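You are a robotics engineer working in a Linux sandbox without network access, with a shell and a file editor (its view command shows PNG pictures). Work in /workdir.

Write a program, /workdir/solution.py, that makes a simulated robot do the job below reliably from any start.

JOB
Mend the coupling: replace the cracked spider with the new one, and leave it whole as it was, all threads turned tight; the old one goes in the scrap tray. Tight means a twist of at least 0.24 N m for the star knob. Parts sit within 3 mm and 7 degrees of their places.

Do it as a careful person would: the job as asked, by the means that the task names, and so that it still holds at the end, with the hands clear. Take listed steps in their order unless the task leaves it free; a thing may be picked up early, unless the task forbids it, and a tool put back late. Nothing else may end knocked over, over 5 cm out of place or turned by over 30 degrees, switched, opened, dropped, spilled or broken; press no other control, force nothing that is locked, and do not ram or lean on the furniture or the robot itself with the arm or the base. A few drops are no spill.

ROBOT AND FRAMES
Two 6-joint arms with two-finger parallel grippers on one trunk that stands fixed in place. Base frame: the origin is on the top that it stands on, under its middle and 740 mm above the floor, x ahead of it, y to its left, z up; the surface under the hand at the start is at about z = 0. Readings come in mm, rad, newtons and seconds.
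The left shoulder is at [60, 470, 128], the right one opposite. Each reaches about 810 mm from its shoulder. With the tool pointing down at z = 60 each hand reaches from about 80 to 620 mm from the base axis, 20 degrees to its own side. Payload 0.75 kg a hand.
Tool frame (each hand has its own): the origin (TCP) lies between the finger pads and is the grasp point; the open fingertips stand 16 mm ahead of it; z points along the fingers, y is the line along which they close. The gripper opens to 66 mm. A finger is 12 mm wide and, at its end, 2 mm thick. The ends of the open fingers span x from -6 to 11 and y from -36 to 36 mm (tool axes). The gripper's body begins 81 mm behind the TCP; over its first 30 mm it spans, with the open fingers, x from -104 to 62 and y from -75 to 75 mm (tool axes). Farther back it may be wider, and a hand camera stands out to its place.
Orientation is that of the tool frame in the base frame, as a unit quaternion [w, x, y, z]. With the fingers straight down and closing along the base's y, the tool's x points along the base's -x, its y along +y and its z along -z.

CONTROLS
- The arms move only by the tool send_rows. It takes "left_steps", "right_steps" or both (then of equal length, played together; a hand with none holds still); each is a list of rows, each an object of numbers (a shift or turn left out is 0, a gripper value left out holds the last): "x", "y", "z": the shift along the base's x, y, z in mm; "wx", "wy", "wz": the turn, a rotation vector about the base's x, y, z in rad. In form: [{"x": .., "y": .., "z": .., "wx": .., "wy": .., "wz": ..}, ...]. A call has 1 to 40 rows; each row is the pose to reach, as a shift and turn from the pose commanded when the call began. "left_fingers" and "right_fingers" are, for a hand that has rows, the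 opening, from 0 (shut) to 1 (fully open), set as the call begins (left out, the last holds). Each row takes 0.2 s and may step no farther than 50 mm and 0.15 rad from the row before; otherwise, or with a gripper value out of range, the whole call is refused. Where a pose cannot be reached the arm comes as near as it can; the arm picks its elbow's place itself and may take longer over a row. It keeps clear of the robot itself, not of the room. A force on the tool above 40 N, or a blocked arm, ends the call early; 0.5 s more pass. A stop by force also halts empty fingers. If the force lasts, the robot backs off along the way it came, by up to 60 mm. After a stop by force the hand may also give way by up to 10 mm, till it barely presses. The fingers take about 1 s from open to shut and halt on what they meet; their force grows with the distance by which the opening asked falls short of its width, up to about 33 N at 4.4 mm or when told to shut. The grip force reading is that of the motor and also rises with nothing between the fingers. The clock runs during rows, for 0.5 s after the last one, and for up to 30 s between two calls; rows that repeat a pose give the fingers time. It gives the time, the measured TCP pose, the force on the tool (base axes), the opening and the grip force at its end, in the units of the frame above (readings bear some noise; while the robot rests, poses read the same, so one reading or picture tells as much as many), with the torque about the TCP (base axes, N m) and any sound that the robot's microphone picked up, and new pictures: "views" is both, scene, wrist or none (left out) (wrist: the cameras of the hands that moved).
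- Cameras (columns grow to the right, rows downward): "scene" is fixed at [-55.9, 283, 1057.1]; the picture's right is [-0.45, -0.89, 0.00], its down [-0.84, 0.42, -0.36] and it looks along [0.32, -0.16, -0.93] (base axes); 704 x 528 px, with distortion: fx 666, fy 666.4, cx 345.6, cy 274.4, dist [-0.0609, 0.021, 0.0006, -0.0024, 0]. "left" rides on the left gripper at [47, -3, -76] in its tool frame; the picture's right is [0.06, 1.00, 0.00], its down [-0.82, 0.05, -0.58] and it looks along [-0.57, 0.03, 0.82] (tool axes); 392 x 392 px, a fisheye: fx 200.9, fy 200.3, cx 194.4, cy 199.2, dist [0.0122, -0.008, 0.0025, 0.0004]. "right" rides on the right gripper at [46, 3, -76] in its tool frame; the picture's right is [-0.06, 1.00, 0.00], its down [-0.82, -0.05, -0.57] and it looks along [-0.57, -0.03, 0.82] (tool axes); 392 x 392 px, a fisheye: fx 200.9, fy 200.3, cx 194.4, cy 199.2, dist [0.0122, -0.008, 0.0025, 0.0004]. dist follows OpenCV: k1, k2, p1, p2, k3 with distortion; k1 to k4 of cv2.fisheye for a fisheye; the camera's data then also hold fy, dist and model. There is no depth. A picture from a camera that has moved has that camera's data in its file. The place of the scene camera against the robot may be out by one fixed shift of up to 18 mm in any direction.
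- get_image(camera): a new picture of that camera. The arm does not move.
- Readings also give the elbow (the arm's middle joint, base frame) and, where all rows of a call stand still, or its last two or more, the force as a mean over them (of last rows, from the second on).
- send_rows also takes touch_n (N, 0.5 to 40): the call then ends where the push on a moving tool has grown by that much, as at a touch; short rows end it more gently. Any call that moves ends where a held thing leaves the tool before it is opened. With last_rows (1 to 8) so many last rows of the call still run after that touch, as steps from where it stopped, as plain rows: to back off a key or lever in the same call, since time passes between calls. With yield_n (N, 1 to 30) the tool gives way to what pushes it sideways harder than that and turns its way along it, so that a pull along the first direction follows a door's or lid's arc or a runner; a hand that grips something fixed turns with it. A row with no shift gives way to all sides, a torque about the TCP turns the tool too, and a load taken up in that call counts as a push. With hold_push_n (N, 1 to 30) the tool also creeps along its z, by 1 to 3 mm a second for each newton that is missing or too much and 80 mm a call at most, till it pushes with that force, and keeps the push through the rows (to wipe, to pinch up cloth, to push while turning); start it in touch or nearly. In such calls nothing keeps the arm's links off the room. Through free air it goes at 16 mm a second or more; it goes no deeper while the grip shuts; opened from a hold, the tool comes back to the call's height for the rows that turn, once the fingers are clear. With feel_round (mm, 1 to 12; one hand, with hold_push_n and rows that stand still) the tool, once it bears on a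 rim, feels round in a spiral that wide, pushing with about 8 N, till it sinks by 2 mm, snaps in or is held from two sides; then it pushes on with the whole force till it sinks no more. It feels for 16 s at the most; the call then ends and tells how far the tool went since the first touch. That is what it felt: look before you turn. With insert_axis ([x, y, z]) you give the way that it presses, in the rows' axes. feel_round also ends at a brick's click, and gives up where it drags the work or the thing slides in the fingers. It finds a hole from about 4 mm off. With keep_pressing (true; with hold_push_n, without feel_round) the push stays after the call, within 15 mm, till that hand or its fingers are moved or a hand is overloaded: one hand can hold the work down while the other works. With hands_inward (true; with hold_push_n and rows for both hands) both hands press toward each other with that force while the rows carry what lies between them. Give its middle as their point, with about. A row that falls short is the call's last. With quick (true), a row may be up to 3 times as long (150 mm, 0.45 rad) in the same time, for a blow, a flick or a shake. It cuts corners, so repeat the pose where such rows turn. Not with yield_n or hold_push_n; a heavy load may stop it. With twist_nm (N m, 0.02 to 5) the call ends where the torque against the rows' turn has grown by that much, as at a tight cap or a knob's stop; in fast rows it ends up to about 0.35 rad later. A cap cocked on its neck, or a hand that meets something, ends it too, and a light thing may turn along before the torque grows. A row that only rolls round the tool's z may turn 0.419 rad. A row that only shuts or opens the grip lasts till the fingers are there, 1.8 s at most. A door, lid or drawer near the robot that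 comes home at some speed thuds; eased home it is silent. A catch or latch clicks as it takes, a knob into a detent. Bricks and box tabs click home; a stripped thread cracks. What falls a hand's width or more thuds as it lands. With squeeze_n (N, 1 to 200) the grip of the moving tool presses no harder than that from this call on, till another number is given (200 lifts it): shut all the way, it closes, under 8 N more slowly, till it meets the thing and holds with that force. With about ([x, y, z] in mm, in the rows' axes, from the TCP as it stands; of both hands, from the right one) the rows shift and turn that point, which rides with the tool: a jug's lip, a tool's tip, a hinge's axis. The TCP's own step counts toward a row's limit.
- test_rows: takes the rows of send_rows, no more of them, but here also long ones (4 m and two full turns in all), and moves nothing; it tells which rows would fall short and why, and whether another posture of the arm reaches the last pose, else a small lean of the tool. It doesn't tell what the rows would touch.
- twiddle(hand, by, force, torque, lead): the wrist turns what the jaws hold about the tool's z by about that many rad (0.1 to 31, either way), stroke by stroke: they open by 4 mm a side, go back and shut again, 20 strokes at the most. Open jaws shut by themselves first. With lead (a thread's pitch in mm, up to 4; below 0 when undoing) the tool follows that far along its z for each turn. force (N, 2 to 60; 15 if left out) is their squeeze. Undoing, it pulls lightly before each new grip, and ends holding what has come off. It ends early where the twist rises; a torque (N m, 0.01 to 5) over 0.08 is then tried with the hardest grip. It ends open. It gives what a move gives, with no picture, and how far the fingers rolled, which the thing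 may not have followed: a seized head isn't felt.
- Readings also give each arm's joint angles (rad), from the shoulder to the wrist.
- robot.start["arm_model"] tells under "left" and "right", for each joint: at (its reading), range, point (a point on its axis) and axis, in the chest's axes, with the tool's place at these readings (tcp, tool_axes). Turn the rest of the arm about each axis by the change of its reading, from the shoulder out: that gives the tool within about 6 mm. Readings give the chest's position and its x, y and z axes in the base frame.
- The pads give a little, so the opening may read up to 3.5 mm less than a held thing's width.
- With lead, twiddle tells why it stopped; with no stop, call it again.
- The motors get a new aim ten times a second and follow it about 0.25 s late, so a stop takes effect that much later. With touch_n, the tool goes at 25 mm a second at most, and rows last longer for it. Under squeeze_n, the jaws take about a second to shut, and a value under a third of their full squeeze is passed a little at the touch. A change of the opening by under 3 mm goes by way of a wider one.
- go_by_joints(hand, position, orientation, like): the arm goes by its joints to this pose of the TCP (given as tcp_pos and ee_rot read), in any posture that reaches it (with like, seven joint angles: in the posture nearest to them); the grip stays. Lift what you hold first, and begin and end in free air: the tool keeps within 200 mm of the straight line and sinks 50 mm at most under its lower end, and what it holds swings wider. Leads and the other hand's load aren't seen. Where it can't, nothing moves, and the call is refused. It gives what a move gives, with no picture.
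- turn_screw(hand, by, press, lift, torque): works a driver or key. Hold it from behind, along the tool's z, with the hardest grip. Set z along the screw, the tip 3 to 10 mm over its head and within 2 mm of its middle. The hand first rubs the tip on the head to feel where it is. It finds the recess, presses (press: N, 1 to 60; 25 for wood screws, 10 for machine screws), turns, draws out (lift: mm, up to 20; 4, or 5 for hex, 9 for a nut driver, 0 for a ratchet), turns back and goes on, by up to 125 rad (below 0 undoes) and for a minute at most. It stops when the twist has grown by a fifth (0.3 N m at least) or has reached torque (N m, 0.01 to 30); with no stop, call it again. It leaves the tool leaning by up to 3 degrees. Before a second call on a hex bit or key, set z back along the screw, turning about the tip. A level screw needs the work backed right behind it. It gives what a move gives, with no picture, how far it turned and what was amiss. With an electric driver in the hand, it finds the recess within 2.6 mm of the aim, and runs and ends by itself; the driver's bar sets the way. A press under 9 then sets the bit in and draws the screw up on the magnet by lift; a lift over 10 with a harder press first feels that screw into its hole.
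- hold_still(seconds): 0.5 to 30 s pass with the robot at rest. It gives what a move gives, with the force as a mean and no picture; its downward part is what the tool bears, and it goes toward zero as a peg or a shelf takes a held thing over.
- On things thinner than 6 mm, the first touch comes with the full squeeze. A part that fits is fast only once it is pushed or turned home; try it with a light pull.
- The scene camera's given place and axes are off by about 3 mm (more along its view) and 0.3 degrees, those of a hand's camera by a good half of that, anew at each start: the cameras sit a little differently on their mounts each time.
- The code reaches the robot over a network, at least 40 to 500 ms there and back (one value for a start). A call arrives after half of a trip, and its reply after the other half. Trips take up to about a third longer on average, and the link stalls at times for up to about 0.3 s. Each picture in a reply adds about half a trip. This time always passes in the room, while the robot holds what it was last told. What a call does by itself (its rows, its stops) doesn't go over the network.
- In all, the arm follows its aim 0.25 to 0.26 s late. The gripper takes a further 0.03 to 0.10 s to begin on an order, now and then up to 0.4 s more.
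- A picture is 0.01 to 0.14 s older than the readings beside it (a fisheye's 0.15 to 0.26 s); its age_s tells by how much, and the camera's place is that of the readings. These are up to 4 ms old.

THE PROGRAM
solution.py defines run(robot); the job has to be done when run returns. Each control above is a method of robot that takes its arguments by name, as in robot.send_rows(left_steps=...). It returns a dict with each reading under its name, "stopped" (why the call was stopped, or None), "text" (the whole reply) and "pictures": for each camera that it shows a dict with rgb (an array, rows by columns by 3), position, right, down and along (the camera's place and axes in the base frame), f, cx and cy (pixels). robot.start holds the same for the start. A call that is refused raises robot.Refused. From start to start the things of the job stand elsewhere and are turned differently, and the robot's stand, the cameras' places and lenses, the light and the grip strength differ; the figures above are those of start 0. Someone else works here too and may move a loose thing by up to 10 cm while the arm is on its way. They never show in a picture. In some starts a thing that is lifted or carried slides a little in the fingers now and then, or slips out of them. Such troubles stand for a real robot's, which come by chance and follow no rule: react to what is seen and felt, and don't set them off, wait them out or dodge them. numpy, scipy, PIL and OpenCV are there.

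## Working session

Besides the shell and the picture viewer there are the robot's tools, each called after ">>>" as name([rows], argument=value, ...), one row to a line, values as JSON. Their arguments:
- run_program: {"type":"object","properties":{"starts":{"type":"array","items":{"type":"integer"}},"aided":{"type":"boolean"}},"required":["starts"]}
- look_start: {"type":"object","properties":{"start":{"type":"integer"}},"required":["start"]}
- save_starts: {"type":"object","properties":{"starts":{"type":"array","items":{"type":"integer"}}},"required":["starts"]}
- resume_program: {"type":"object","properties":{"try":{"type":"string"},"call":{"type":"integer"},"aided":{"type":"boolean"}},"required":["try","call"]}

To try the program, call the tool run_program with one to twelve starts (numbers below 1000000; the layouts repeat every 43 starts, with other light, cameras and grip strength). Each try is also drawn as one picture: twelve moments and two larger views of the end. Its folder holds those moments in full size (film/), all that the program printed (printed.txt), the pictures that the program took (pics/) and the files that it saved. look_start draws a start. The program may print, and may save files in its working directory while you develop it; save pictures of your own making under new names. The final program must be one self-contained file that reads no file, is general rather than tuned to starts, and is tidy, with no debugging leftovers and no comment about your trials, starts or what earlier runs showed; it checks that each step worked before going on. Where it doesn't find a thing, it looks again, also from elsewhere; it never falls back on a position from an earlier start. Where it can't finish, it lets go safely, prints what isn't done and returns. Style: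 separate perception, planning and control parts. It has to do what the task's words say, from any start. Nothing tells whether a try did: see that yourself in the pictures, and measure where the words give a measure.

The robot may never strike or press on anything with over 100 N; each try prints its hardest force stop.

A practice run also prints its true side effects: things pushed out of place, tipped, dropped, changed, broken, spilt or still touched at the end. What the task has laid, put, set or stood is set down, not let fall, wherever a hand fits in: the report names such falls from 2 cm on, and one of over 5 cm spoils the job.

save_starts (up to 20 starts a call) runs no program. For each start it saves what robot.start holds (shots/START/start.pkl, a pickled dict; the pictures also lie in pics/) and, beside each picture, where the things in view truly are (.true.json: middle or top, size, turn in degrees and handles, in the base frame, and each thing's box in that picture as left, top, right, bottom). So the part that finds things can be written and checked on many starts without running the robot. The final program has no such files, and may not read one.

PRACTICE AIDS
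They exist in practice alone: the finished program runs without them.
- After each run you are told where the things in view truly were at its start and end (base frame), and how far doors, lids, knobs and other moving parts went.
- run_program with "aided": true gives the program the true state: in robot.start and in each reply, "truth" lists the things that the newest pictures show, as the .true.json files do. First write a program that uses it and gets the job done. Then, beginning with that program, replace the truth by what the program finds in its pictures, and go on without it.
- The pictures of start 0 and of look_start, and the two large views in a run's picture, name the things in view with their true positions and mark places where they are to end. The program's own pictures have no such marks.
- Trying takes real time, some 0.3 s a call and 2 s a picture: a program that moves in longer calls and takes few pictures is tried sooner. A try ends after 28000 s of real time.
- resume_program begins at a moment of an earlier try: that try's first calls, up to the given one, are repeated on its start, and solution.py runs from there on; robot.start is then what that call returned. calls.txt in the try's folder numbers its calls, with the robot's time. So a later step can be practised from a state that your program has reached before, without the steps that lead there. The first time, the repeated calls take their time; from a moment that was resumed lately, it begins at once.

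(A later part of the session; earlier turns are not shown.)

```bash
cd /workdir && cat src/a_geometry.py src/b_parts.py src/c_edges.py
```

```text
import itertools
from dataclasses import dataclass, field

import cv2
import numpy as np
from scipy import linalg, ndimage
from scipy.spatial.transform import Rotation

# ======================================================================================
# Geometry. Lengths are in mm and angles in rad; a pose is a 4 x 4 matrix.
# ======================================================================================

DEG = np.pi / 180
UP = np.array([0.0, 0.0, 1.0])


def pose(position=(0, 0, 0), rotation=None):
    T = np.eye(4)
    T[:3, 3] = position
    if rotation is not None:
        T[:3, :3] = rotation
    return T


def turn(vector):
    return Rotation.from_rotvec(vector).as_matrix()


def turn_vector(rotation):
    return Rotation.from_matrix(rotation).as_rotvec()


def upright(position, yaw=0.0):
    return pose(position, turn(UP * yaw))


def inverse(T):
    return pose(-T[:3, :3].T @ T[:3, 3], T[:3, :3].T)


def apply(T, points):
    return np.asarray(points, float) @ T[:3, :3].T + T[:3, 3]


def shifted(T, shift):
    return pose(T[:3, 3] + shift, T[:3, :3])


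def nudged(T, step):
    """T shifted by step[:3] and turned about its own origin by step[3:], in the outer frame's axes."""
    return pose(T[:3, 3] + step[:3], turn(step[3:6]) @ T[:3, :3])


def difference(T, reference):
    """The step that nudges reference into T."""
    return np.r_[T[:3, 3] - reference[:3, 3], turn_vector(T[:3, :3] @ reference[:3, :3].T)]


def yaw_of(T):
    return np.arctan2(T[1, 0] - T[0, 1], T[0, 0] + T[1, 1])


def tilt_of(T):
    return np.arccos(np.clip(T[2, 2], -1, 1))


def levelled(T, z):
    return upright([T[0, 3], T[1, 3], z], yaw_of(T))


def wrap(angle, period=2 * np.pi):
    return (angle + period / 2) % period - period / 2


def heading(angle):
    return np.array([np.cos(angle), np.sin(angle)])


def norm(vectors):
    return np.linalg.norm(vectors, axis=-1)


def unit(vectors):
    return vectors / np.maximum(norm(vectors), 1e-9)[..., None]


def circle(radius, centre=(0, 0), count=24):
    return heading(np.arange(count) * 2 * np.pi / count).T * radius + centre


def arc(radius, first, last, count, centre=(0, 0)):
    return heading(np.linspace(first, last, count)).T * radius + centre


def rounded_box(length, width, radius, count=4):
    x, y = length / 2 - radius, width / 2 - radius
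    corners = [(x, y), (-x, y), (-x, -y), (x, -y)]
    points = np.vstack([arc(radius, k * np.pi / 2, (k + 1) * np.pi / 2, count, c) for k, c in enumerate(corners)])
    return points[norm(points - np.roll(points, 1, 0)) > 1e-6]


def turned_2d(points, angle):
    return points @ turn(UP * angle)[:2, :2].T


class Prism:
    """An upright solid of one material: an anticlockwise outline, less its holes, from z0 to z1."""

    def __init__(self, material, outline, z0, z1, holes=(), trust=1.0):
        self.material, self.z0, self.z1, self.trust = material, z0, z1, trust
        loops = [np.asarray(outline, float)] + [np.asarray(hole, float)[::-1] for hole in holes]
        self.outline, self.holes = loops[0], holes
        self.start = np.vstack(loops)
        self.run = np.vstack([np.roll(loop, -1, 0) - loop for loop in loops])
        self.normal = unit(self.run[:, ::-1] * [1, -1])
        before = unit(np.vstack([loop - np.roll(loop, 1, 0) for loop in loops]))
        self.normal_before = before[:, ::-1] * [1, -1]
        self.centre = np.r_[(loops[0].min(0) + loops[0].max(0)) / 2, (z0 + z1) / 2]
        self.radius = np.hypot(norm(loops[0] - self.centre[:2]).max(), (z1 - z0) / 2)

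    def hit(self, eye, rays):
        """Distance along each unit ray to this solid, inf where it misses."""
        distance = np.full(len(rays), np.inf)
        offset = self.centre - eye
        near = np.flatnonzero(offset @ offset - (rays @ offset) ** 2 < self.radius ** 2)
        if len(near) == 0:
            return distance
        d, rel = rays[near], self.start - eye[:2]
        with np.errstate(divide="ignore", invalid="ignore"):
            cross = np.outer(d[:, 0], self.run[:, 1]) - np.outer(d[:, 1], self.run[:, 0])
            t = (rel[:, 0] * self.run[:, 1] - rel[:, 1] * self.run[:, 0]) / cross
            along = (np.outer(d[:, 1], rel[:, 0]) - np.outer(d[:, 0], rel[:, 1])) / cross
            crossing = (along >= 0) & (along < 1) & (t > 0)
            z = eye[2] + t * d[:, 2:]
            best = np.where(crossing & (z >= self.z0) & (z <= self.z1), t, np.inf).min(1)
            if not self.z0 <= eye[2] <= self.z1:
                cap = (np.clip(eye[2], self.z0, self.z1) - eye[2]) / d[:, 2]
                inside = (crossing & (t > cap[:, None])).sum(1) % 2 == 1
                best = np.where(inside & (cap > 0), np.minimum(best, cap), best)
        distance[near] = best
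        return distance

    def contour(self, eye, spacing):
        """Points and tangents along the edges at which the solid ends, as seen from eye."""
        rel = eye[:2] - self.start
        facing = (rel * self.normal).sum(1) > 0
        lengths = norm(self.run)
        ends = np.cumsum(lengths)
        marks = np.arange(spacing / 2, ends[-1], spacing)
        side = np.searchsorted(ends, marks)
        xy = self.start[side] + self.run[side] * (1 - (ends[side] - marks) / lengths[side])[:, None]
        tangent = np.c_[unit(self.run[side]), np.zeros(len(side))]
        points, tangents = [], []
        for z, cap_seen in ((self.z1, eye[2] > self.z1), (self.z0, eye[2] < self.z0)):
            keep = facing[side] != cap_seen
            points.append(np.c_[xy[keep], np.full(keep.sum(), z)])
            tangents.append(tangent[keep])
        heights = np.arange(self.z0 + spacing / 2, self.z1, spacing)
        for corner in self.start[facing != ((rel * self.normal_before).sum(1) > 0)]:
            points.append(np.c_[np.tile(corner, (len(heights), 1)), heights])
            tangents.append(np.tile(UP, (len(heights), 1)))
        return np.vstack(points), np.vstack(tangents)

    def moved(self, T):
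        """This solid at an upright pose."""
        outline, *holes = (turned_2d(loop, yaw_of(T)) + T[:2, 3] for loop in (self.outline, *self.holes))
        return Prism(self.material, outline, self.z0 + T[2, 3], self.z1 + T[2, 3], holes, self.trust)

    def corners(self):
        return np.vstack([np.c_[self.outline, np.full(len(self.outline), z)] for z in (self.z0, self.z1)])


FINGERS_DOWN = np.diag([-1.0, 1.0, -1.0])


def tool_pose(position, yaw, lean=0.0):
    """Fingers down, the camera looking toward `yaw`; `lean` swings the tips that way about the closing line."""
    return pose(position, turn(UP * yaw) @ turn([0, -lean, 0]) @ FINGERS_DOWN)


def tool_yaw(T):
    return np.arctan2(-T[0, 1], T[1, 1])


# ======================================================================================
# The parts. Each has its origin on its axis, at its foot; the fixture's x runs along the bridge.
# ======================================================================================

MAT, BLUE, ORANGE, STEEL, FACE, BLACK, HOLE, RED, BROWN, BRASS = range(10)
COLOURS = [(105, 128, 98), (85, 110, 140), (235, 140, 50), (150, 148, 140), (205, 203, 195), (50, 48, 48), (12, 11, 11),
           (215, 50, 45), (170, 120, 65), (130, 105, 35)]


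def star_outline(lobe_at=13.4, lobe_radius=4.65, core=13.9):
    angles = np.arange(72) * 5 * DEG
    off = wrap(angles, 60 * DEG)
    chord = lobe_radius ** 2 - (lobe_at * np.sin(off)) ** 2
    radii = np.maximum(core, np.where(chord > 0, lobe_at * np.cos(off) + np.sqrt(np.abs(chord)), 0))
    return heading(angles).T * radii[:, None]


def spider_outline(core=11.9, root=2.5, tip=4.9):
    leg = np.array([(core * np.cos(30 * DEG), -core / 2), (core - 0.3, -root), (28, -tip), (28, tip), (core - 0.3, root)])
    return np.vstack([turned_2d(leg, (30 + 60 * k) * DEG) for k in range(6)])


def jaws(first):
    jaw = np.array([(13.0, -2.8), (25.0, -7.0), (25.9, 0.0), (25.0, 7.0), (13.0, 2.8)])
    return [Prism(STEEL, turned_2d(jaw, first + 120 * k * DEG), 0, 14) for k in range(3)]


def face(material, outline, z, holes=(), trust=1.0):
    return Prism(material, outline, z - 0.02, z + 0.02, holes, trust)


POST_X, STUD_TOP, THREAD_START, PITCH = 75.0, 151.0, 145.0, 1.25
POSTS = [np.array([x, 0.0]) for x in (-POST_X, POST_X)]
FIXTURE = ([Prism(BLUE, rounded_box(210.3, 119.6, 1.5, 2), 0.8, 7), Prism(BLUE, rounded_box(88, 74, 6), 7, 55, trust=0),
            Prism(STEEL, circle(25.8, count=36), 55, 75)]
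           + [Prism(FACE, circle(6.4, (x, y), 12), 7, 12.5) for x in (-90.8, 90.8) for y in (-45.4, 45.4)]
           + [solid for at in POSTS for solid in (
               Prism(STEEL, circle(9.1, at), 7, 124.9, trust=0), face(FACE, circle(9.1, at), 125),
               Prism(STEEL, circle(3.95, at, 16), 125, STUD_TOP - 0.1, trust=0.5), face(FACE, circle(3.45, at, 16), STUD_TOP))])
LOWER_JAWS = jaws(0)


@dataclass(eq=False)
class Kind:
    """A sort of loose part, and how the hand holds it."""
    solids: list
    colour: int
    symmetry: float       # the least turn that leaves it the same
    seat_height: float    # of its foot in the fixture
    entry: float          # how far above its seat it first meets the fixture
    grip_height: float    # of the TCP over its foot
    grip_width: float
    grip_yaws: np.ndarray

    @property
    def height(self):
        return max(solid.z1 for solid in self.solids)

    @property
    def radius(self):
        return max(norm(solid.outline).max() for solid in self.solids)


KNOB = Kind([Prism(BLACK, star_outline(), 9.1, 21), Prism(BLACK, circle(7), 0, 9.1), face(HOLE, circle(4.7, count=16), 21.05)],
            BLACK, 60 * DEG, 137, 14, 24, 30.7, np.arange(6) * 60 * DEG)
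BRIDGE = Kind([Prism(ORANGE, rounded_box(186.1, 36.2, 18.09, 9), 0, 12, [circle(8.5)] + [circle(4.8, at, 16) for at in POSTS]),
               face(BRASS, circle(12.6), 12.05, [circle(8.5)], trust=0)],
              ORANGE, 180 * DEG, 125, 26, 19, 35.5, np.arange(2) * 180 * DEG)
HUB = Kind([Prism(STEEL, circle(25.8, count=36), 14, 33.1), Prism(STEEL, circle(7.4), 33.1, 71.5), Prism(STEEL, circle(6.2), 71.5, 74)]
           + jaws(60 * DEG),
           STEEL, 120 * DEG, 77, 14, 37, 50.9, np.arange(12) * 30 * DEG)
OLD_SPIDER, NEW_SPIDER = (Kind([Prism(colour, spider_outline(), 0, 16)], colour, 60 * DEG, 75, 14, 20, 54.5, np.arange(6) * 60 * DEG)
                          for colour in (BROWN, RED))
TRAY = Kind([Prism(STEEL, rounded_box(130, 100, 10), 0, 30, [rounded_box(124, 94, 7)]), Prism(STEEL, rounded_box(124, 94, 7), 0, 4)],
            STEEL, 180 * DEG, 0, 0, 0, 0, np.zeros(0))


# ======================================================================================
# Perception, part 1: cameras, and fitting the outline of a model to a picture.
# ======================================================================================

class View:
    """One picture with its lens. All that it measures is in the frame in which `pose` is given."""

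    def __init__(self, picture):
        self.rgb = np.asarray(picture["rgb"], np.float32)
        axes = np.c_[picture["right"], picture["down"], picture["along"]]
        self.pose = pose(picture["position"], Rotation.from_matrix(axes).as_matrix())
        self.focal = np.array([picture["f"], picture.get("fy", picture["f"])])
        self.middle = np.array([picture["cx"], picture["cy"]])
        self.fisheye = picture.get("model") == "fisheye"
        self.dist = np.array(picture.get("dist", np.zeros(5)), float)
        self.open = np.ones(self.rgb.shape[:2], bool)
        self.open[:3] = self.open[-3:] = self.open[:, :3] = self.open[:, -3:] = False
        if self.fisheye:
            rows, columns = np.indices(self.open.shape)
            self.open &= np.hypot(columns - self.middle[0], rows - self.middle[1]) < 1.03 * self.focal[0]

    @property
    def eye(self):
        return self.pose[:3, 3]

    def project(self, points):
        p = apply(inverse(self.pose), np.atleast_2d(points))
        k = self.dist
        if self.fisheye:
            r = np.maximum(norm(p[:, :2]), 1e-9)
            a = np.minimum(np.arctan2(r, p[:, 2]), 1.5)
            xy = p[:, :2] * (a * np.polyval([k[3], k[2], k[1], k[0], 1], a * a) / r)[:, None]
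        else:
            xy = np.clip(p[:, :2] / np.maximum(p[:, 2:], 1e-3), -2, 2)
            r2, (x, y) = (xy ** 2).sum(1), xy.T
            xy = xy * np.polyval([k[4], k[1], k[0], 1], r2)[:, None] + np.c_[
                2 * k[2] * x * y + k[3] * (r2 + 2 * x * x), k[2] * (r2 + 2 * y * y) + 2 * k[3] * x * y]
        return xy * self.focal + self.middle

    def rays(self, pixels):
        flat = ((np.atleast_2d(pixels) - self.middle) / self.focal).astype(float)
        if self.fisheye:
            r = np.maximum(norm(flat), 1e-9)
            a = np.minimum(r, 1.5)
            for _ in range(3):
                a = np.minimum(r / np.polyval([*self.dist[3::-1], 1], a * a), 1.5)
            d = np.c_[flat * (np.sin(a) / r)[:, None], np.cos(a)]
        else:
            d = unit(np.c_[cv2.undistortPoints(flat[:, None], np.eye(3), self.dist)[:, 0], np.ones(len(flat))])
        return d @ self.pose[:3, :3].T

    def on_level(self, pixels, z):
        d = self.rays(pixels)
        return self.eye + d * ((z - self.eye[2]) / np.minimum(d[:, 2], -1e-3))[:, None]

    def picks(self, mask, pixels):
        column, row = np.clip(np.rint(pixels), 0, np.array(mask.shape[::-1]) - 1).astype(int).T
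        return mask[row, column]

    def sees(self, pixels):
        return self.picks(self.open, pixels)

    def colours(self, pixels):
        grid = np.asarray(pixels, np.float32)
        flat = grid.reshape(-1, 2)
        padded = np.resize(flat, (-(-max(len(flat), 1) // 256) * 256, 2)).reshape(-1, 256, 2)
        found = cv2.remap(self.rgb, padded, None, cv2.INTER_LINEAR, borderMode=cv2.BORDER_REPLICATE)
        return found.reshape(-1, 3)[:len(flat)].reshape(grid.shape[:-1] + (3,))

    def hide(self, points, margin=2):
        """Take the convex hull of these points out of what the picture is trusted to show."""
        hull = cv2.convexHull(np.rint(self.project(points)).astype(np.int32))
        covered = cv2.fillConvexPoly(np.zeros(self.open.shape, np.uint8), hull, 1)
        self.open &= cv2.dilate(covered, np.ones((2 * margin + 1,) * 2, np.uint8)) == 0


def tones(rgb):
    """Redness, blueness and lightness as logarithms: differences of these do not depend on the light."""
    r, g, b = np.moveaxis(np.log(np.asarray(rgb, np.float32) + 10), -1, 0)
    return np.stack([r - g, b - g, (r + g + b) / 3], -1)


@dataclass(eq=False)
class Body:
    solids: list
    pose: np.ndarray = field(default_factory=lambda: np.eye(4))

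    def corners(self):
        return apply(self.pose, np.vstack([solid.corners() for solid in self.solids]))


def cast(eye, rays, bodies):
    """Distance to, and material of, the first thing on each ray; the bench top lies at z = 0."""
    distance = np.where(rays[:, 2] < -1e-3, eye[2] / np.maximum(-rays[:, 2], 1e-3), 1e6)
    material = np.full(len(rays), MAT)
    for body in bodies:
        local_eye, local_rays = apply(inverse(body.pose), eye), rays @ body.pose[:3, :3]
        for solid in body.solids:
            t = solid.hit(local_eye, local_rays)
            material[t < distance] = solid.material
            distance = np.minimum(distance, t)
    return distance, material


@dataclass
class Outline:
    """The visible edges of a body: points and tangents in its frame, and the colour step across each."""
    points: np.ndarray
    tangents: np.ndarray
    steps: np.ndarray
    trust: np.ndarray

    def in_picture(self, view, body_pose):
        pixels = view.project(apply(body_pose, self.points))
        along = unit(view.project(apply(body_pose, self.points + 0.1 * self.tangents)) - pixels)
        return pixels, along[:, ::-1] * [1, -1]


def outline_of(view, body, others=(), spacing=3.0):
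    """Edges of the body that the view shows against another material, `spacing` pixels apart."""
    eye = apply(inverse(body.pose), view.eye)
    pieces = [solid.contour(eye, max(0.8, spacing * norm(solid.centre - eye) / view.focal[0])) for solid in body.solids]
    points, tangents = (np.vstack(column) for column in zip(*pieces))
    trust = np.concatenate([np.full(len(p), solid.trust) for solid, (p, _) in zip(body.solids, pieces)])
    pixels, across = Outline(points, tangents, None, None).in_picture(view, body.pose)
    keep = np.flatnonzero(view.sees(pixels + 2 * across) & view.sees(pixels - 2 * across) & (trust > 0))
    reach = apply(body.pose, points[keep]) - view.eye
    rays = np.vstack([unit(reach)] + [view.rays(pixels[keep] + k * across[keep]) for k in (-1.2, 1.2)])
    distance, material = (a.reshape(3, -1) for a in cast(view.eye, rays, [body, *others]))
    good = (distance[0] > norm(reach) - 1.0) & (material[1] != material[2])
    steps = TONES[material[2]] - TONES[material[1]]
    steps[:, 2] *= np.where((material[1:] == BLACK).any(0), 0.9, np.where((material[1:] == STEEL).any(0), 0.08, 0.3))
    keep = keep[good]
    return Outline(points[keep], tangents[keep], unit(steps[good]), trust[keep])


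def find_edges(view, pixels, across, steps, reach):
    """Search across each model edge for its colour step. Returns the offsets in pixels and their weights."""
    offsets = np.arange(-reach - 2.5, reach + 2.6, 0.5)
    line = pixels[:, None] + across[:, None] * offsets[:, None]
    beside = across[:, None, ::-1] * [0.8, -0.8]
    rgb = (view.colours(line) + view.colours(line + beside) + view.colours(line - beside)) / 3
    level = (tones(rgb) * steps[:, None]).sum(-1)
    score = (level[:, 8:] + level[:, 6:-2] - level[:, 2:-6] - level[:, :-8]) / 2
    peak = (score[:, 1:-1] >= score[:, :-2]) & (score[:, 1:-1] > score[:, 2:])
    liking = np.where(peak, score[:, 1:-1], 0) * np.exp(-0.5 * (offsets[5:-5] / reach) ** 2)
    rows, best = np.arange(len(pixels)), liking.argmax(1)
    strength = np.where(liking[rows, best] > 0, score[rows, best + 1], 0)
    window = rgb[rows[:, None], best[:, None] + np.arange(11)]
    jump = window[:, 9] - window[:, 1]
    slope = np.maximum((np.diff(window, axis=1) * jump[:, None]).sum(-1), 0) ** 2 + 1e-9
    offset = offsets[5:-5][best] + slope @ (np.arange(10) - 4.5) / slope.sum(1) / 2
    weight = np.clip((strength - 0.03) / 0.12, 0, 1) * view.sees(pixels + across * offset[:, None])
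    return offset, weight


def best_shift(view, outline, body_pose, reach):
    """The shift of the whole outline in the picture, up to `reach` pixels, that meets most of its edges."""
    pixels, across = outline.in_picture(view, body_pose)
    grid = np.arange(-reach, reach + 0.1, 1.5)
    shifts = np.stack(np.meshgrid(grid, grid), -1).reshape(-1, 2)
    pick = slice(None, None, 1 + len(pixels) // 250)
    spots, step = pixels[pick, None] + shifts, 2.5 * across[pick, None]
    change = ((tones(view.colours(spots + step)) - tones(view.colours(spots - step))) * outline.steps[pick, None]).sum(-1)
    return shifts[np.clip(change, -0.05, 0.3).sum(0).argmax()]


@dataclass
class Fit:
    pose: np.ndarray
    count: int = 0
    support: float = 0.0
    information: np.ndarray = field(default_factory=lambda: np.zeros((6, 6)))


def pixel_jacobian(view, points, pivot):
    """How the points' pixels move with a shift, and a turn about the pivot, of their body: n x 2 x 6."""
    base = view.project(points)
    by_shift = np.stack([(view.project(points + 0.01 * axis) - base) / 0.01 for axis in np.eye(3)], -1)
    return np.concatenate([by_shift, np.cross((points - pivot)[:, None], by_shift)], -1)


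def fit_body(view, body, spread, others=(), reaches=(6, 4, 3, 2, 2), search=0, pivot=None):
    """Move the body onto the picture's edges. `spread` (six sigmas or a covariance) says how far it may be
    nudged about the pivot, which is its own origin unless given."""
    prior = np.linalg.inv(np.diag(np.square(spread)) if np.ndim(spread) == 1 else spread)
    start = anchor = pose(body.pose[:3, 3] if pivot is None else pivot)
    T, result = body.pose, Fit(body.pose)
    for stage, reach in enumerate(((0,) if search else ()) + tuple(reaches)):
        if stage < 2 or stage % 2 == 1:
            outline = outline_of(view, Body(body.solids, T), others)
        if len(outline.points) < 8:
            return Fit(T)
        pixels, across = outline.in_picture(view, T)
        if reach == 0:
            offset, weight = across @ best_shift(view, outline, T, search), np.ones(len(pixels))
        else:
            offset, weight = find_edges(view, pixels, across, outline.steps, reach)
        J = np.einsum("ni,nij->nj", across, pixel_jacobian(view, apply(T, outline.points), anchor[:3, 3]))
        step, pull = np.zeros(6), prior @ difference(anchor, start)
        for scale in np.geomspace(max(reach, 2) * 0.7, max(reach * 0.2, 0.5), 5) if reach else (50,):
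            w = weight * outline.trust / (1 + ((offset - J @ step) / scale) ** 2) ** 2
            w = w / max(0.8, scale) ** 2 if reach else w / len(w)
            information = (J.T * w) @ J
            step = np.linalg.solve(information + prior, (J.T * w) @ offset - pull)
        anchor = nudged(anchor, step)
        T = anchor @ inverse(start) @ body.pose
        met = (weight > 0.3) & (np.abs(offset - J @ step) < 1.0)
        result = Fit(T, int(met.sum()), float(met.mean()), information)
    return result


TONES = tones(COLOURS)
```

```bash
cd /workdir && cat src/d_hand.py src/e_find.py src/f_bench.py
```

```text
# ======================================================================================
# Perception, part 2: the hand in its own camera's picture.
# ======================================================================================

# One finger in the tool frame, y counted from half the opening: two silhouette lines and two blocks that hold it.
FINGER_LINES = [np.array([(5.5, -0.1, 16.4), (-1.8, 0.05, 15.6)]),
                np.array([(-2.5, 0.2, 13.3), (-7.6, 1.7, -0.7), (-13.0, 3.1, -15.8), (-18.5, 4.7, -30.4)]),
                np.array([(8.9, 3.7, 12.7), (10.7, 6.9, 4.4), (12.8, 12.2, -6.9), (14.4, 16.2, -15.3)])]
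FINGER_BLOCKS = [np.array([(7.3, 0, 16.3), (-2.4, 0, 16.3), (7.5, 2, 16), (18, 23, -31), (20, 4.5, -31),
                           (-18.5, 4.6, -30), (-28, 7, -52), (-28, 30, -52), (23, 29, -50)]),
                 np.array(list(itertools.product((-30, 0, 16, 30.5), (5, 15, 26), (-50, -60, -72))))]


def finger_points(points, sign, width):
    return (points + [0, width / 2, 0]) * [1, sign, 1]


def hide_hand(view, tool, width):
    for sign, block in itertools.product((-1, 1), FINGER_BLOCKS):
        view.hide(apply(tool, finger_points(block, sign, width)))
    view.open[int(view.middle[1] + 0.7 * view.focal[1]):] = False


def finger_edges(view, sign, width):
    """Points along one finger's silhouette, their pixels, and the direction into the finger at each."""
    points, tangents, inward = [], [], []
    for corners, side in zip(FINGER_LINES, (1, 1, -1)):
        corners = finger_points(corners, sign, width)
        run = np.diff(corners, axis=0)
        points.append((corners[:-1, None] + run[:, None] * np.linspace(0.06, 0.94, 8)[:, None]).reshape(-1, 3))
        tangents.append(np.repeat(unit(run), 8, 0))
        inward += [side * sign] * 8 * len(run)
    pixels, across = Outline(np.vstack(points), np.vstack(tangents), None, None).in_picture(view, np.eye(4))
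    return np.vstack(points), pixels, across * np.array(inward)[:, None]


def true_mount(shots, mount):
    """The camera's pose in the tool frame, corrected by pictures (view, opening) of the fingers against the mat."""
    into_finger = unit(np.array([0.6, 0.8, -0.3]))

    def measure(shift):
        for (view, width), sign in itertools.product(shots, (-1, 1)):
            view.pose = shifted(mount, shift)
            points, pixels, across = finger_edges(view, sign, width)
            yield view, pixels, across, -np.einsum("ni,nij->nj", across, pixel_jacobian(view, points, np.zeros(3))[..., :3])

    shifts = np.array(list(itertools.product(np.arange(-5, 5.1, 0.5), np.arange(-5, 5.1, 0.5), np.arange(-5, 5.1, 2.5))))
    score, offsets = -0.01 * norm(shifts) ** 2, np.arange(-25, 25.1, 0.5)
    for view, pixels, across, J in measure(np.zeros(3)):
        level = tones(view.colours(pixels[:, None] + across[:, None] * offsets[:, None])) @ into_finger
        change = np.clip(np.roll(level, -3, 1) - np.roll(level, 3, 1), -0.1, 0.25)
        score += np.take_along_axis(change, np.clip(np.rint(2 * J @ shifts.T).astype(int) + 50, 4, 96), 1).sum(0)
    shift = shifts[score.argmax()]
    for _ in range(3):
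        found = [(J, *find_edges(view, pixels, across, np.tile(into_finger, (len(J), 1)), 2))
                 for view, pixels, across, J in measure(shift)]
        J, offset, weight = (np.concatenate(column) for column in zip(*found))
        weight = weight / (1 + offset ** 2) ** 2
        shift = shift + np.linalg.solve((J.T * weight) @ J + 0.3 * np.eye(3), (J.T * weight) @ offset - 0.3 * shift)
    return shifted(mount, shift), np.mean(weight > 0.15)


# ======================================================================================
# Perception, part 3: finding things on the bench by their colour and shape.
# ======================================================================================

BENCH_LOW, BENCH_HIGH = np.array([-60.0, -560.0]), np.array([640.0, 560.0])


def bench_grid(cell):
    """The middles of the bench's cells, as an array of x by y by 2."""
    return np.stack(np.meshgrid(*(np.arange(a, b, cell) for a, b in zip(BENCH_LOW, BENCH_HIGH)), indexing="ij"), -1)


def colour_mask(view, material):
    """The pixels that may show this material, with the light's cast judged from the mat."""
    red, blue, light = np.moveaxis(tones(cv2.GaussianBlur(view.rgb, (0, 0), 0.7)), -1, 0)
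    greenish = view.open & (red + blue < -0.24) & (np.abs(red - blue) < 0.45) & (light > 3.3)
    usual = [np.median(tone[greenish]) if greenish.sum() > 500 else known for tone, known in zip((red, blue, light), TONES[MAT])]
    warmth = red - blue - (usual[0] - usual[1]) + (TONES[MAT, 0] - TONES[MAT, 1])
    green = -(red + blue) / 2
    mat = (green > -0.27 * (usual[0] + usual[1])) & (np.abs(warmth - 0.06) < 0.25)
    if material == MAT:
        return mat
    if material == RED:
        return (warmth > 0.45) & (green < -0.15)
    if material in (ORANGE, BROWN):
        return (warmth > (0.6 if material == ORANGE else 0.4)) & (green > -0.15)
    grey = ~mat & (warmth > -0.2) & (warmth < 0.35)
    return grey & (light < usual[2] - 0.25) if material == BLACK else grey & (light > usual[2] - 0.5)


def footprint(kind, yaw, cell, margin=0.0):
    """The part seen from above, as a square of cells."""
    half = int((kind.radius + 14) / cell)
    picture = np.zeros((2 * half + 1,) * 2, np.uint8)
    for solid in kind.solids:
        cv2.fillPoly(picture, [np.rint(turned_2d(solid.outline, yaw)[:, ::-1] / cell + half).astype(np.int32)], 1)
    return ndimage.distance_transform_edt(picture == 0) * cell <= margin


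def likely_places(view, kind, foot=0.0, count=3):
    """Upright poses at which the picture has the part's colour inside its outline and not around it."""
    cell = 3.0
    grid = bench_grid(cell)
    points = np.c_[grid.reshape(-1, 2), np.full(grid[..., 0].size, foot + 0.75 * kind.solids[0].z1)]
    pixels = view.project(points)
    seen = (view.sees(pixels) & (unit(points - view.eye)[:, 2] < -0.3)).reshape(grid.shape[:2])
    coloured = np.where(seen, view.picks(colour_mask(view, kind.colour), pixels).reshape(seen.shape), 0.3).astype(np.float32)
    yaws = np.arange(0, kind.symmetry - 1e-6, 10 * DEG) if kind is not HUB else [0.0]
    scores = []
    for yaw in yaws:
        inside, ring = footprint(kind, yaw, cell), footprint(kind, yaw, cell, 13) & ~footprint(kind, yaw, cell, 4)
        scores.append(cv2.filter2D(coloured, -1, (inside / inside.sum() - ring / ring.sum()).astype(np.float32)))
    score, best_yaw = np.max(scores, 0), np.argmax(scores, 0)
    places = []
    while len(places) < count and score.max() > 0.3:
        at = np.unravel_index(score.argmax(), score.shape)
        places.append((float(score[at]), upright([*grid[at], foot], yaws[best_yaw[at]])))
        score[norm(grid - grid[at]) < kind.radius] = 0
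    return places


# ======================================================================================
# Perception, part 4: what is known of the bench, and where the hands truly are.
# ======================================================================================

SEATED, LOOSE, HELD, LOST = "seated", "loose", "held", "lost"
CELL, LEVEL, CEILING = 4.0, 10.0, 300.0


class Part(Body):
    def __init__(self, name, kind, part_pose=None, state=LOST):
        super().__init__(kind.solids, np.eye(4) if part_pose is None else part_pose)
        self.name, self.kind, self.state = name, kind, state

    @property
    def position(self):
        return self.pose[:3, 3]

    def seen_at(self, T):
        """Take up a measured pose, as the one of its like turns that is nearest to the last."""
        extra = yaw_of(T) - yaw_of(self.pose)
        self.pose = T @ upright((0, 0, 0), wrap(extra, self.kind.symmetry) - extra)


class Calibration:
    """Learns, from sights of the fixture, how far one arm's tool truly is from where it is read."""

    SPREAD = np.r_[[1.3 * DEG] * 6, [0.5 * DEG] * 12, 6, 6, 2, 1, 1, 1]
    LOCAL = np.array([0.6, 0.6, 0.8, 0.12 * DEG, 0.12 * DEG, 0.12 * DEG])
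    NOISE = np.array([0.1, 0.1, 0.2, 0.05 * DEG, 0.05 * DEG, 0.05 * DEG])
    NEAR = np.array([0.2, 0.25, 0.3, 0.3, 0.4, 0.7, 12.0])   # in each joint's angle, and in sights gone by

    def __init__(self, kinematics):
        self.kinematics, self.sights = kinematics, 0
        self.places, self.features = np.zeros((0, 7)), np.zeros((0, len(self.SPREAD)))
        self.errors, self.noises, self.gain = np.zeros(0), [], np.zeros((0, 0))

    def _features(self, joints):
        T, J = self.kinematics.forward(joints)
        shifts = np.vstack([np.c_[np.eye(3), T[:3, :3]], np.zeros((3, 6))])
        return np.c_[J, J * np.sin(joints), J * np.cos(joints), shifts] * self.SPREAD

    def _link(self, places, features):
        apart = (places[:, None] - self.places) / self.NEAR
        nearness = np.exp(-0.5 * np.sum(apart[..., :6] ** 2, -1) - np.abs(apart[..., 6]))
        return features @ self.features.T + np.kron(nearness, np.diag(self.LOCAL ** 2))

    def add(self, joints, error, information):
        self.sights += 1
        noise = 4 * np.linalg.inv(information + np.diag(1 / np.square([30, 30, 30, 0.3, 0.3, 0.3])))
        self.noises = self.noises[-49:] + [noise + np.diag(self.NOISE ** 2)]
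        self.places = np.vstack([self.places[-49:], np.r_[joints, self.sights]])
        self.features = np.vstack([self.features[-49 * 6:], self._features(joints)])
        self.errors = np.r_[self.errors[-49 * 6:], error]
        self.gain = np.linalg.inv(self._link(self.places, self.features) + linalg.block_diag(*self.noises))

    def predict(self, joints):
        """The tool's expected error, as a nudge, and the covariance of that."""
        features = self._features(joints)
        link = self._link(np.r_[joints, self.sights][None], features)
        weights = link @ self.gain
        return weights @ self.errors, features @ features.T + np.diag(self.LOCAL ** 2) - weights @ link.T


class Ground:
    """For each cell of the bench, a height above which pictures have shown it to be empty."""

    def __init__(self):
        self.grid = bench_grid(CELL)
        self.height = np.full(self.grid.shape[:2], CEILING)

    def carve(self, view):
        mat = cv2.erode(colour_mask(view, MAT).astype(np.uint8), np.ones((3, 3), np.uint8)).astype(bool) & view.open
        for z in (0.0, 20.0, 40.0, 70.0, 110.0, 160.0):
            cells = np.nonzero(self.height > z)
            points = np.c_[self.grid[cells], np.full(len(cells[0]), z)]
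            empty = view.picks(mat, view.project(points)) & (unit(points - view.eye)[:, 2] < -0.45)
            self.height[cells] = np.where(empty, z, self.height[cells])

    def block(self, points, height=50.0):
        for point in points:
            near = norm(self.grid - point[:2]) < 15
            self.height[near] = np.maximum(self.height[near], height)


def assembly():
    """The solids of the whole coupling as it stands mended."""
    places = [(BRIDGE, (0, 0)), (HUB, (0, 0))] + [(KNOB, at) for at in POSTS]
    return FIXTURE + [solid.moved(upright([*at, kind.seat_height])) for kind, at in places
                      for solid in kind.solids if solid.z1 > 14 or kind is not HUB]


def sight_fixture(views):
    """The fixture's pose, from all the views that show its bridge, or None."""
    found = []
    for view in views:
        for _, place in likely_places(view, BRIDGE, BRIDGE.seat_height, count=2):
            fit = fit_body(view, Body(assembly(), levelled(place, 0)), [25, 25, 12, 0.04, 0.04, 0.15],
                           reaches=(10, 8, 6, 4, 3, 2, 2), search=12)
            TRACE('fixture', fit.count, fit.support, fit.pose[:3, 3], yaw_of(fit.pose) / DEG)
            if fit.count > 100 and fit.support > 0.5:
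                found.append(fit.pose)
    if not found:
        return None
    yaw = np.angle(sum(np.exp(2j * yaw_of(T)) for T in found)) / 2
    return upright([*np.median([T[:2, 3] for T in found], 0), 0], yaw % np.pi - np.pi)


class Bench:
    """The fixture, the parts and the free ground. The fixture's pose, once sighted, defines the frame."""

    def __init__(self, fixture_pose):
        self.fixture, self.jaws, self.ground = Body(FIXTURE, fixture_pose), None, Ground()
        self.landmark = Body(assembly(), fixture_pose)
        self.knobs = [Part(f"{side} star knob", KNOB, self.seat(KNOB, at), SEATED) for side, at in zip(("left", "right"), POSTS)]
        self.bridge, self.hub, self.old_spider = (Part(name, kind, self.seat(kind), SEATED) for name, kind in (
            ("bridge", BRIDGE), ("upper hub", HUB), ("cracked spider", OLD_SPIDER)))
        self.new_spider, self.tray = Part("new spider", NEW_SPIDER), Part("scrap tray", TRAY)
        self.parts = [*self.knobs, self.bridge, self.hub, self.old_spider, self.new_spider, self.tray]

    def seat(self, kind, at=(0, 0)):
        base = self.jaws.pose if self.jaws and kind in (HUB, NEW_SPIDER) else self.fixture.pose
        return upright([*apply(self.fixture.pose, [*at, 0])[:2], kind.seat_height], yaw_of(base))

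    def bodies(self, but=()):
        known = [self.fixture] + [self.jaws] * bool(self.jaws) + [part for part in self.parts if part.state != LOST]
        return [body for body in known if body not in but]

    def register(self, view, pivot, covariance):
        """Fit the fixture in a view whose pose is uncertain. Returns the move that puts the view right, and
        the fit, or None where too little of the fixture shows."""
        whole = all(knob.state == SEATED for knob in self.knobs) and self.jaws is None
        solids = self.landmark.solids if whole else FIXTURE + (
            [solid.moved(inverse(self.fixture.pose) @ self.jaws.pose) for solid in LOWER_JAWS] if self.jaws else [])
        others = [part for part in self.parts if part.state != LOST and not (whole and part.state == SEATED)]
        unsure = np.sqrt(np.trace(covariance[:3, :3]) + 200 ** 2 * np.trace(covariance[3:, 3:]))
        options = dict(search=min(3 * unsure, 24), reaches=(8, 6, 4, 3, 2, 2)) if unsure > 3.5 else dict(reaches=(4, 3, 2, 2))
        fit = fit_body(view, Body(solids, self.fixture.pose), 4 * covariance, others, pivot=pivot, **options)
        TRACE('register', fit.count, fit.support, unsure, difference(self.fixture.pose @ inverse(fit.pose) @ pose(pivot), pose(pivot)) / [1, 1, 1, DEG, DEG, DEG])
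        if fit.count < 60 or fit.support < 0.45:
            return None
        return self.fixture.pose @ inverse(fit.pose), fit

    def match(self, view, part, guess, spread, search=0):
        reaches = (6, 4, 3, 2, 2) if search else (4, 3, 2, 2)
        fit = fit_body(view, Body(part.solids, guess), spread, self.bodies([part]), reaches, search)
        TRACE('match', part.name, fit.count, fit.support, fit.pose[:3, 3], yaw_of(fit.pose) / DEG, tilt_of(fit.pose) / DEG)
        return fit if fit.count >= 20 and fit.support >= 0.5 else None

    def track(self, view, part):
        """Measure a part that should be about where it was last seen."""
        fit = self.match(view, part, part.pose, [6, 6, 2, DEG, DEG, 10 * DEG], search=8)
        if fit:
            part.seen_at(fit.pose)
        return fit is not None

    def search(self, views, part):
        """Look for a loose part anywhere on the bench."""
        taken = [other for other in self.parts if other is not part and other.state in (SEATED, LOOSE) and other.kind is part.kind]
        best = None
        for view in views:
            for score, place in likely_places(view, part.kind):
                if score > 0.45 and all(norm(place[:2, 3] - other.position[:2]) > 25 for other in taken):
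                    fit = self.match(view, part, place, [8, 8, 3, DEG, DEG, 15 * DEG], search=6)
                    if fit and (best is None or score * fit.support * fit.count ** 0.3 > best[0]):
                        best = score * fit.support * fit.count ** 0.3, fit.pose
        if best:
            part.seen_at(best[1])
            part.state = LOOSE
        return best is not None

    def sight_jaws(self, view):
        """Find how the bare lower hub is turned."""
        lower = self.seat(NEW_SPIDER)
        fits = [fit_body(view, Body(LOWER_JAWS + [FIXTURE[2].moved(upright((0, 0, -NEW_SPIDER.seat_height)))], lower @ upright((0, 0, 0), yaw)),
                         [0.3, 0.3, 0.3, 0.003, 0.003, 0.15], [Body(FIXTURE[:2], self.fixture.pose)], (3, 2, 2)) for yaw in np.arange(8) * 15 * DEG]
        TRACE('jaws', [(fit.count, round(fit.support, 2), round((yaw_of(fit.pose) - yaw_of(lower)) / DEG, 1)) for fit in fits])
        best = max(fits, key=lambda fit: fit.support)
        return wrap(yaw_of(best.pose) - yaw_of(lower), 120 * DEG), best.support

    def unexpected(self, view, body):
        """Points under a body's outline at which the view shows something other than the bare mat."""
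        kind, T = body.kind, body.pose
        cells = np.argwhere(footprint(kind, yaw_of(T), CELL, 8))
        points = np.c_[(cells - int((kind.radius + 14) / CELL)) * CELL + T[:2, 3], np.zeros(len(cells))]
        pixels = view.project(points)
        bare = view.sees(pixels) & (cast(view.eye, unit(points - view.eye), self.bodies())[1] == MAT)
        odd = bare & ~view.picks(cv2.dilate(colour_mask(view, MAT).astype(np.uint8), np.ones((7, 7), np.uint8)) > 0, pixels)
        return points[odd] if odd.sum() > 8 else points[:0]
```

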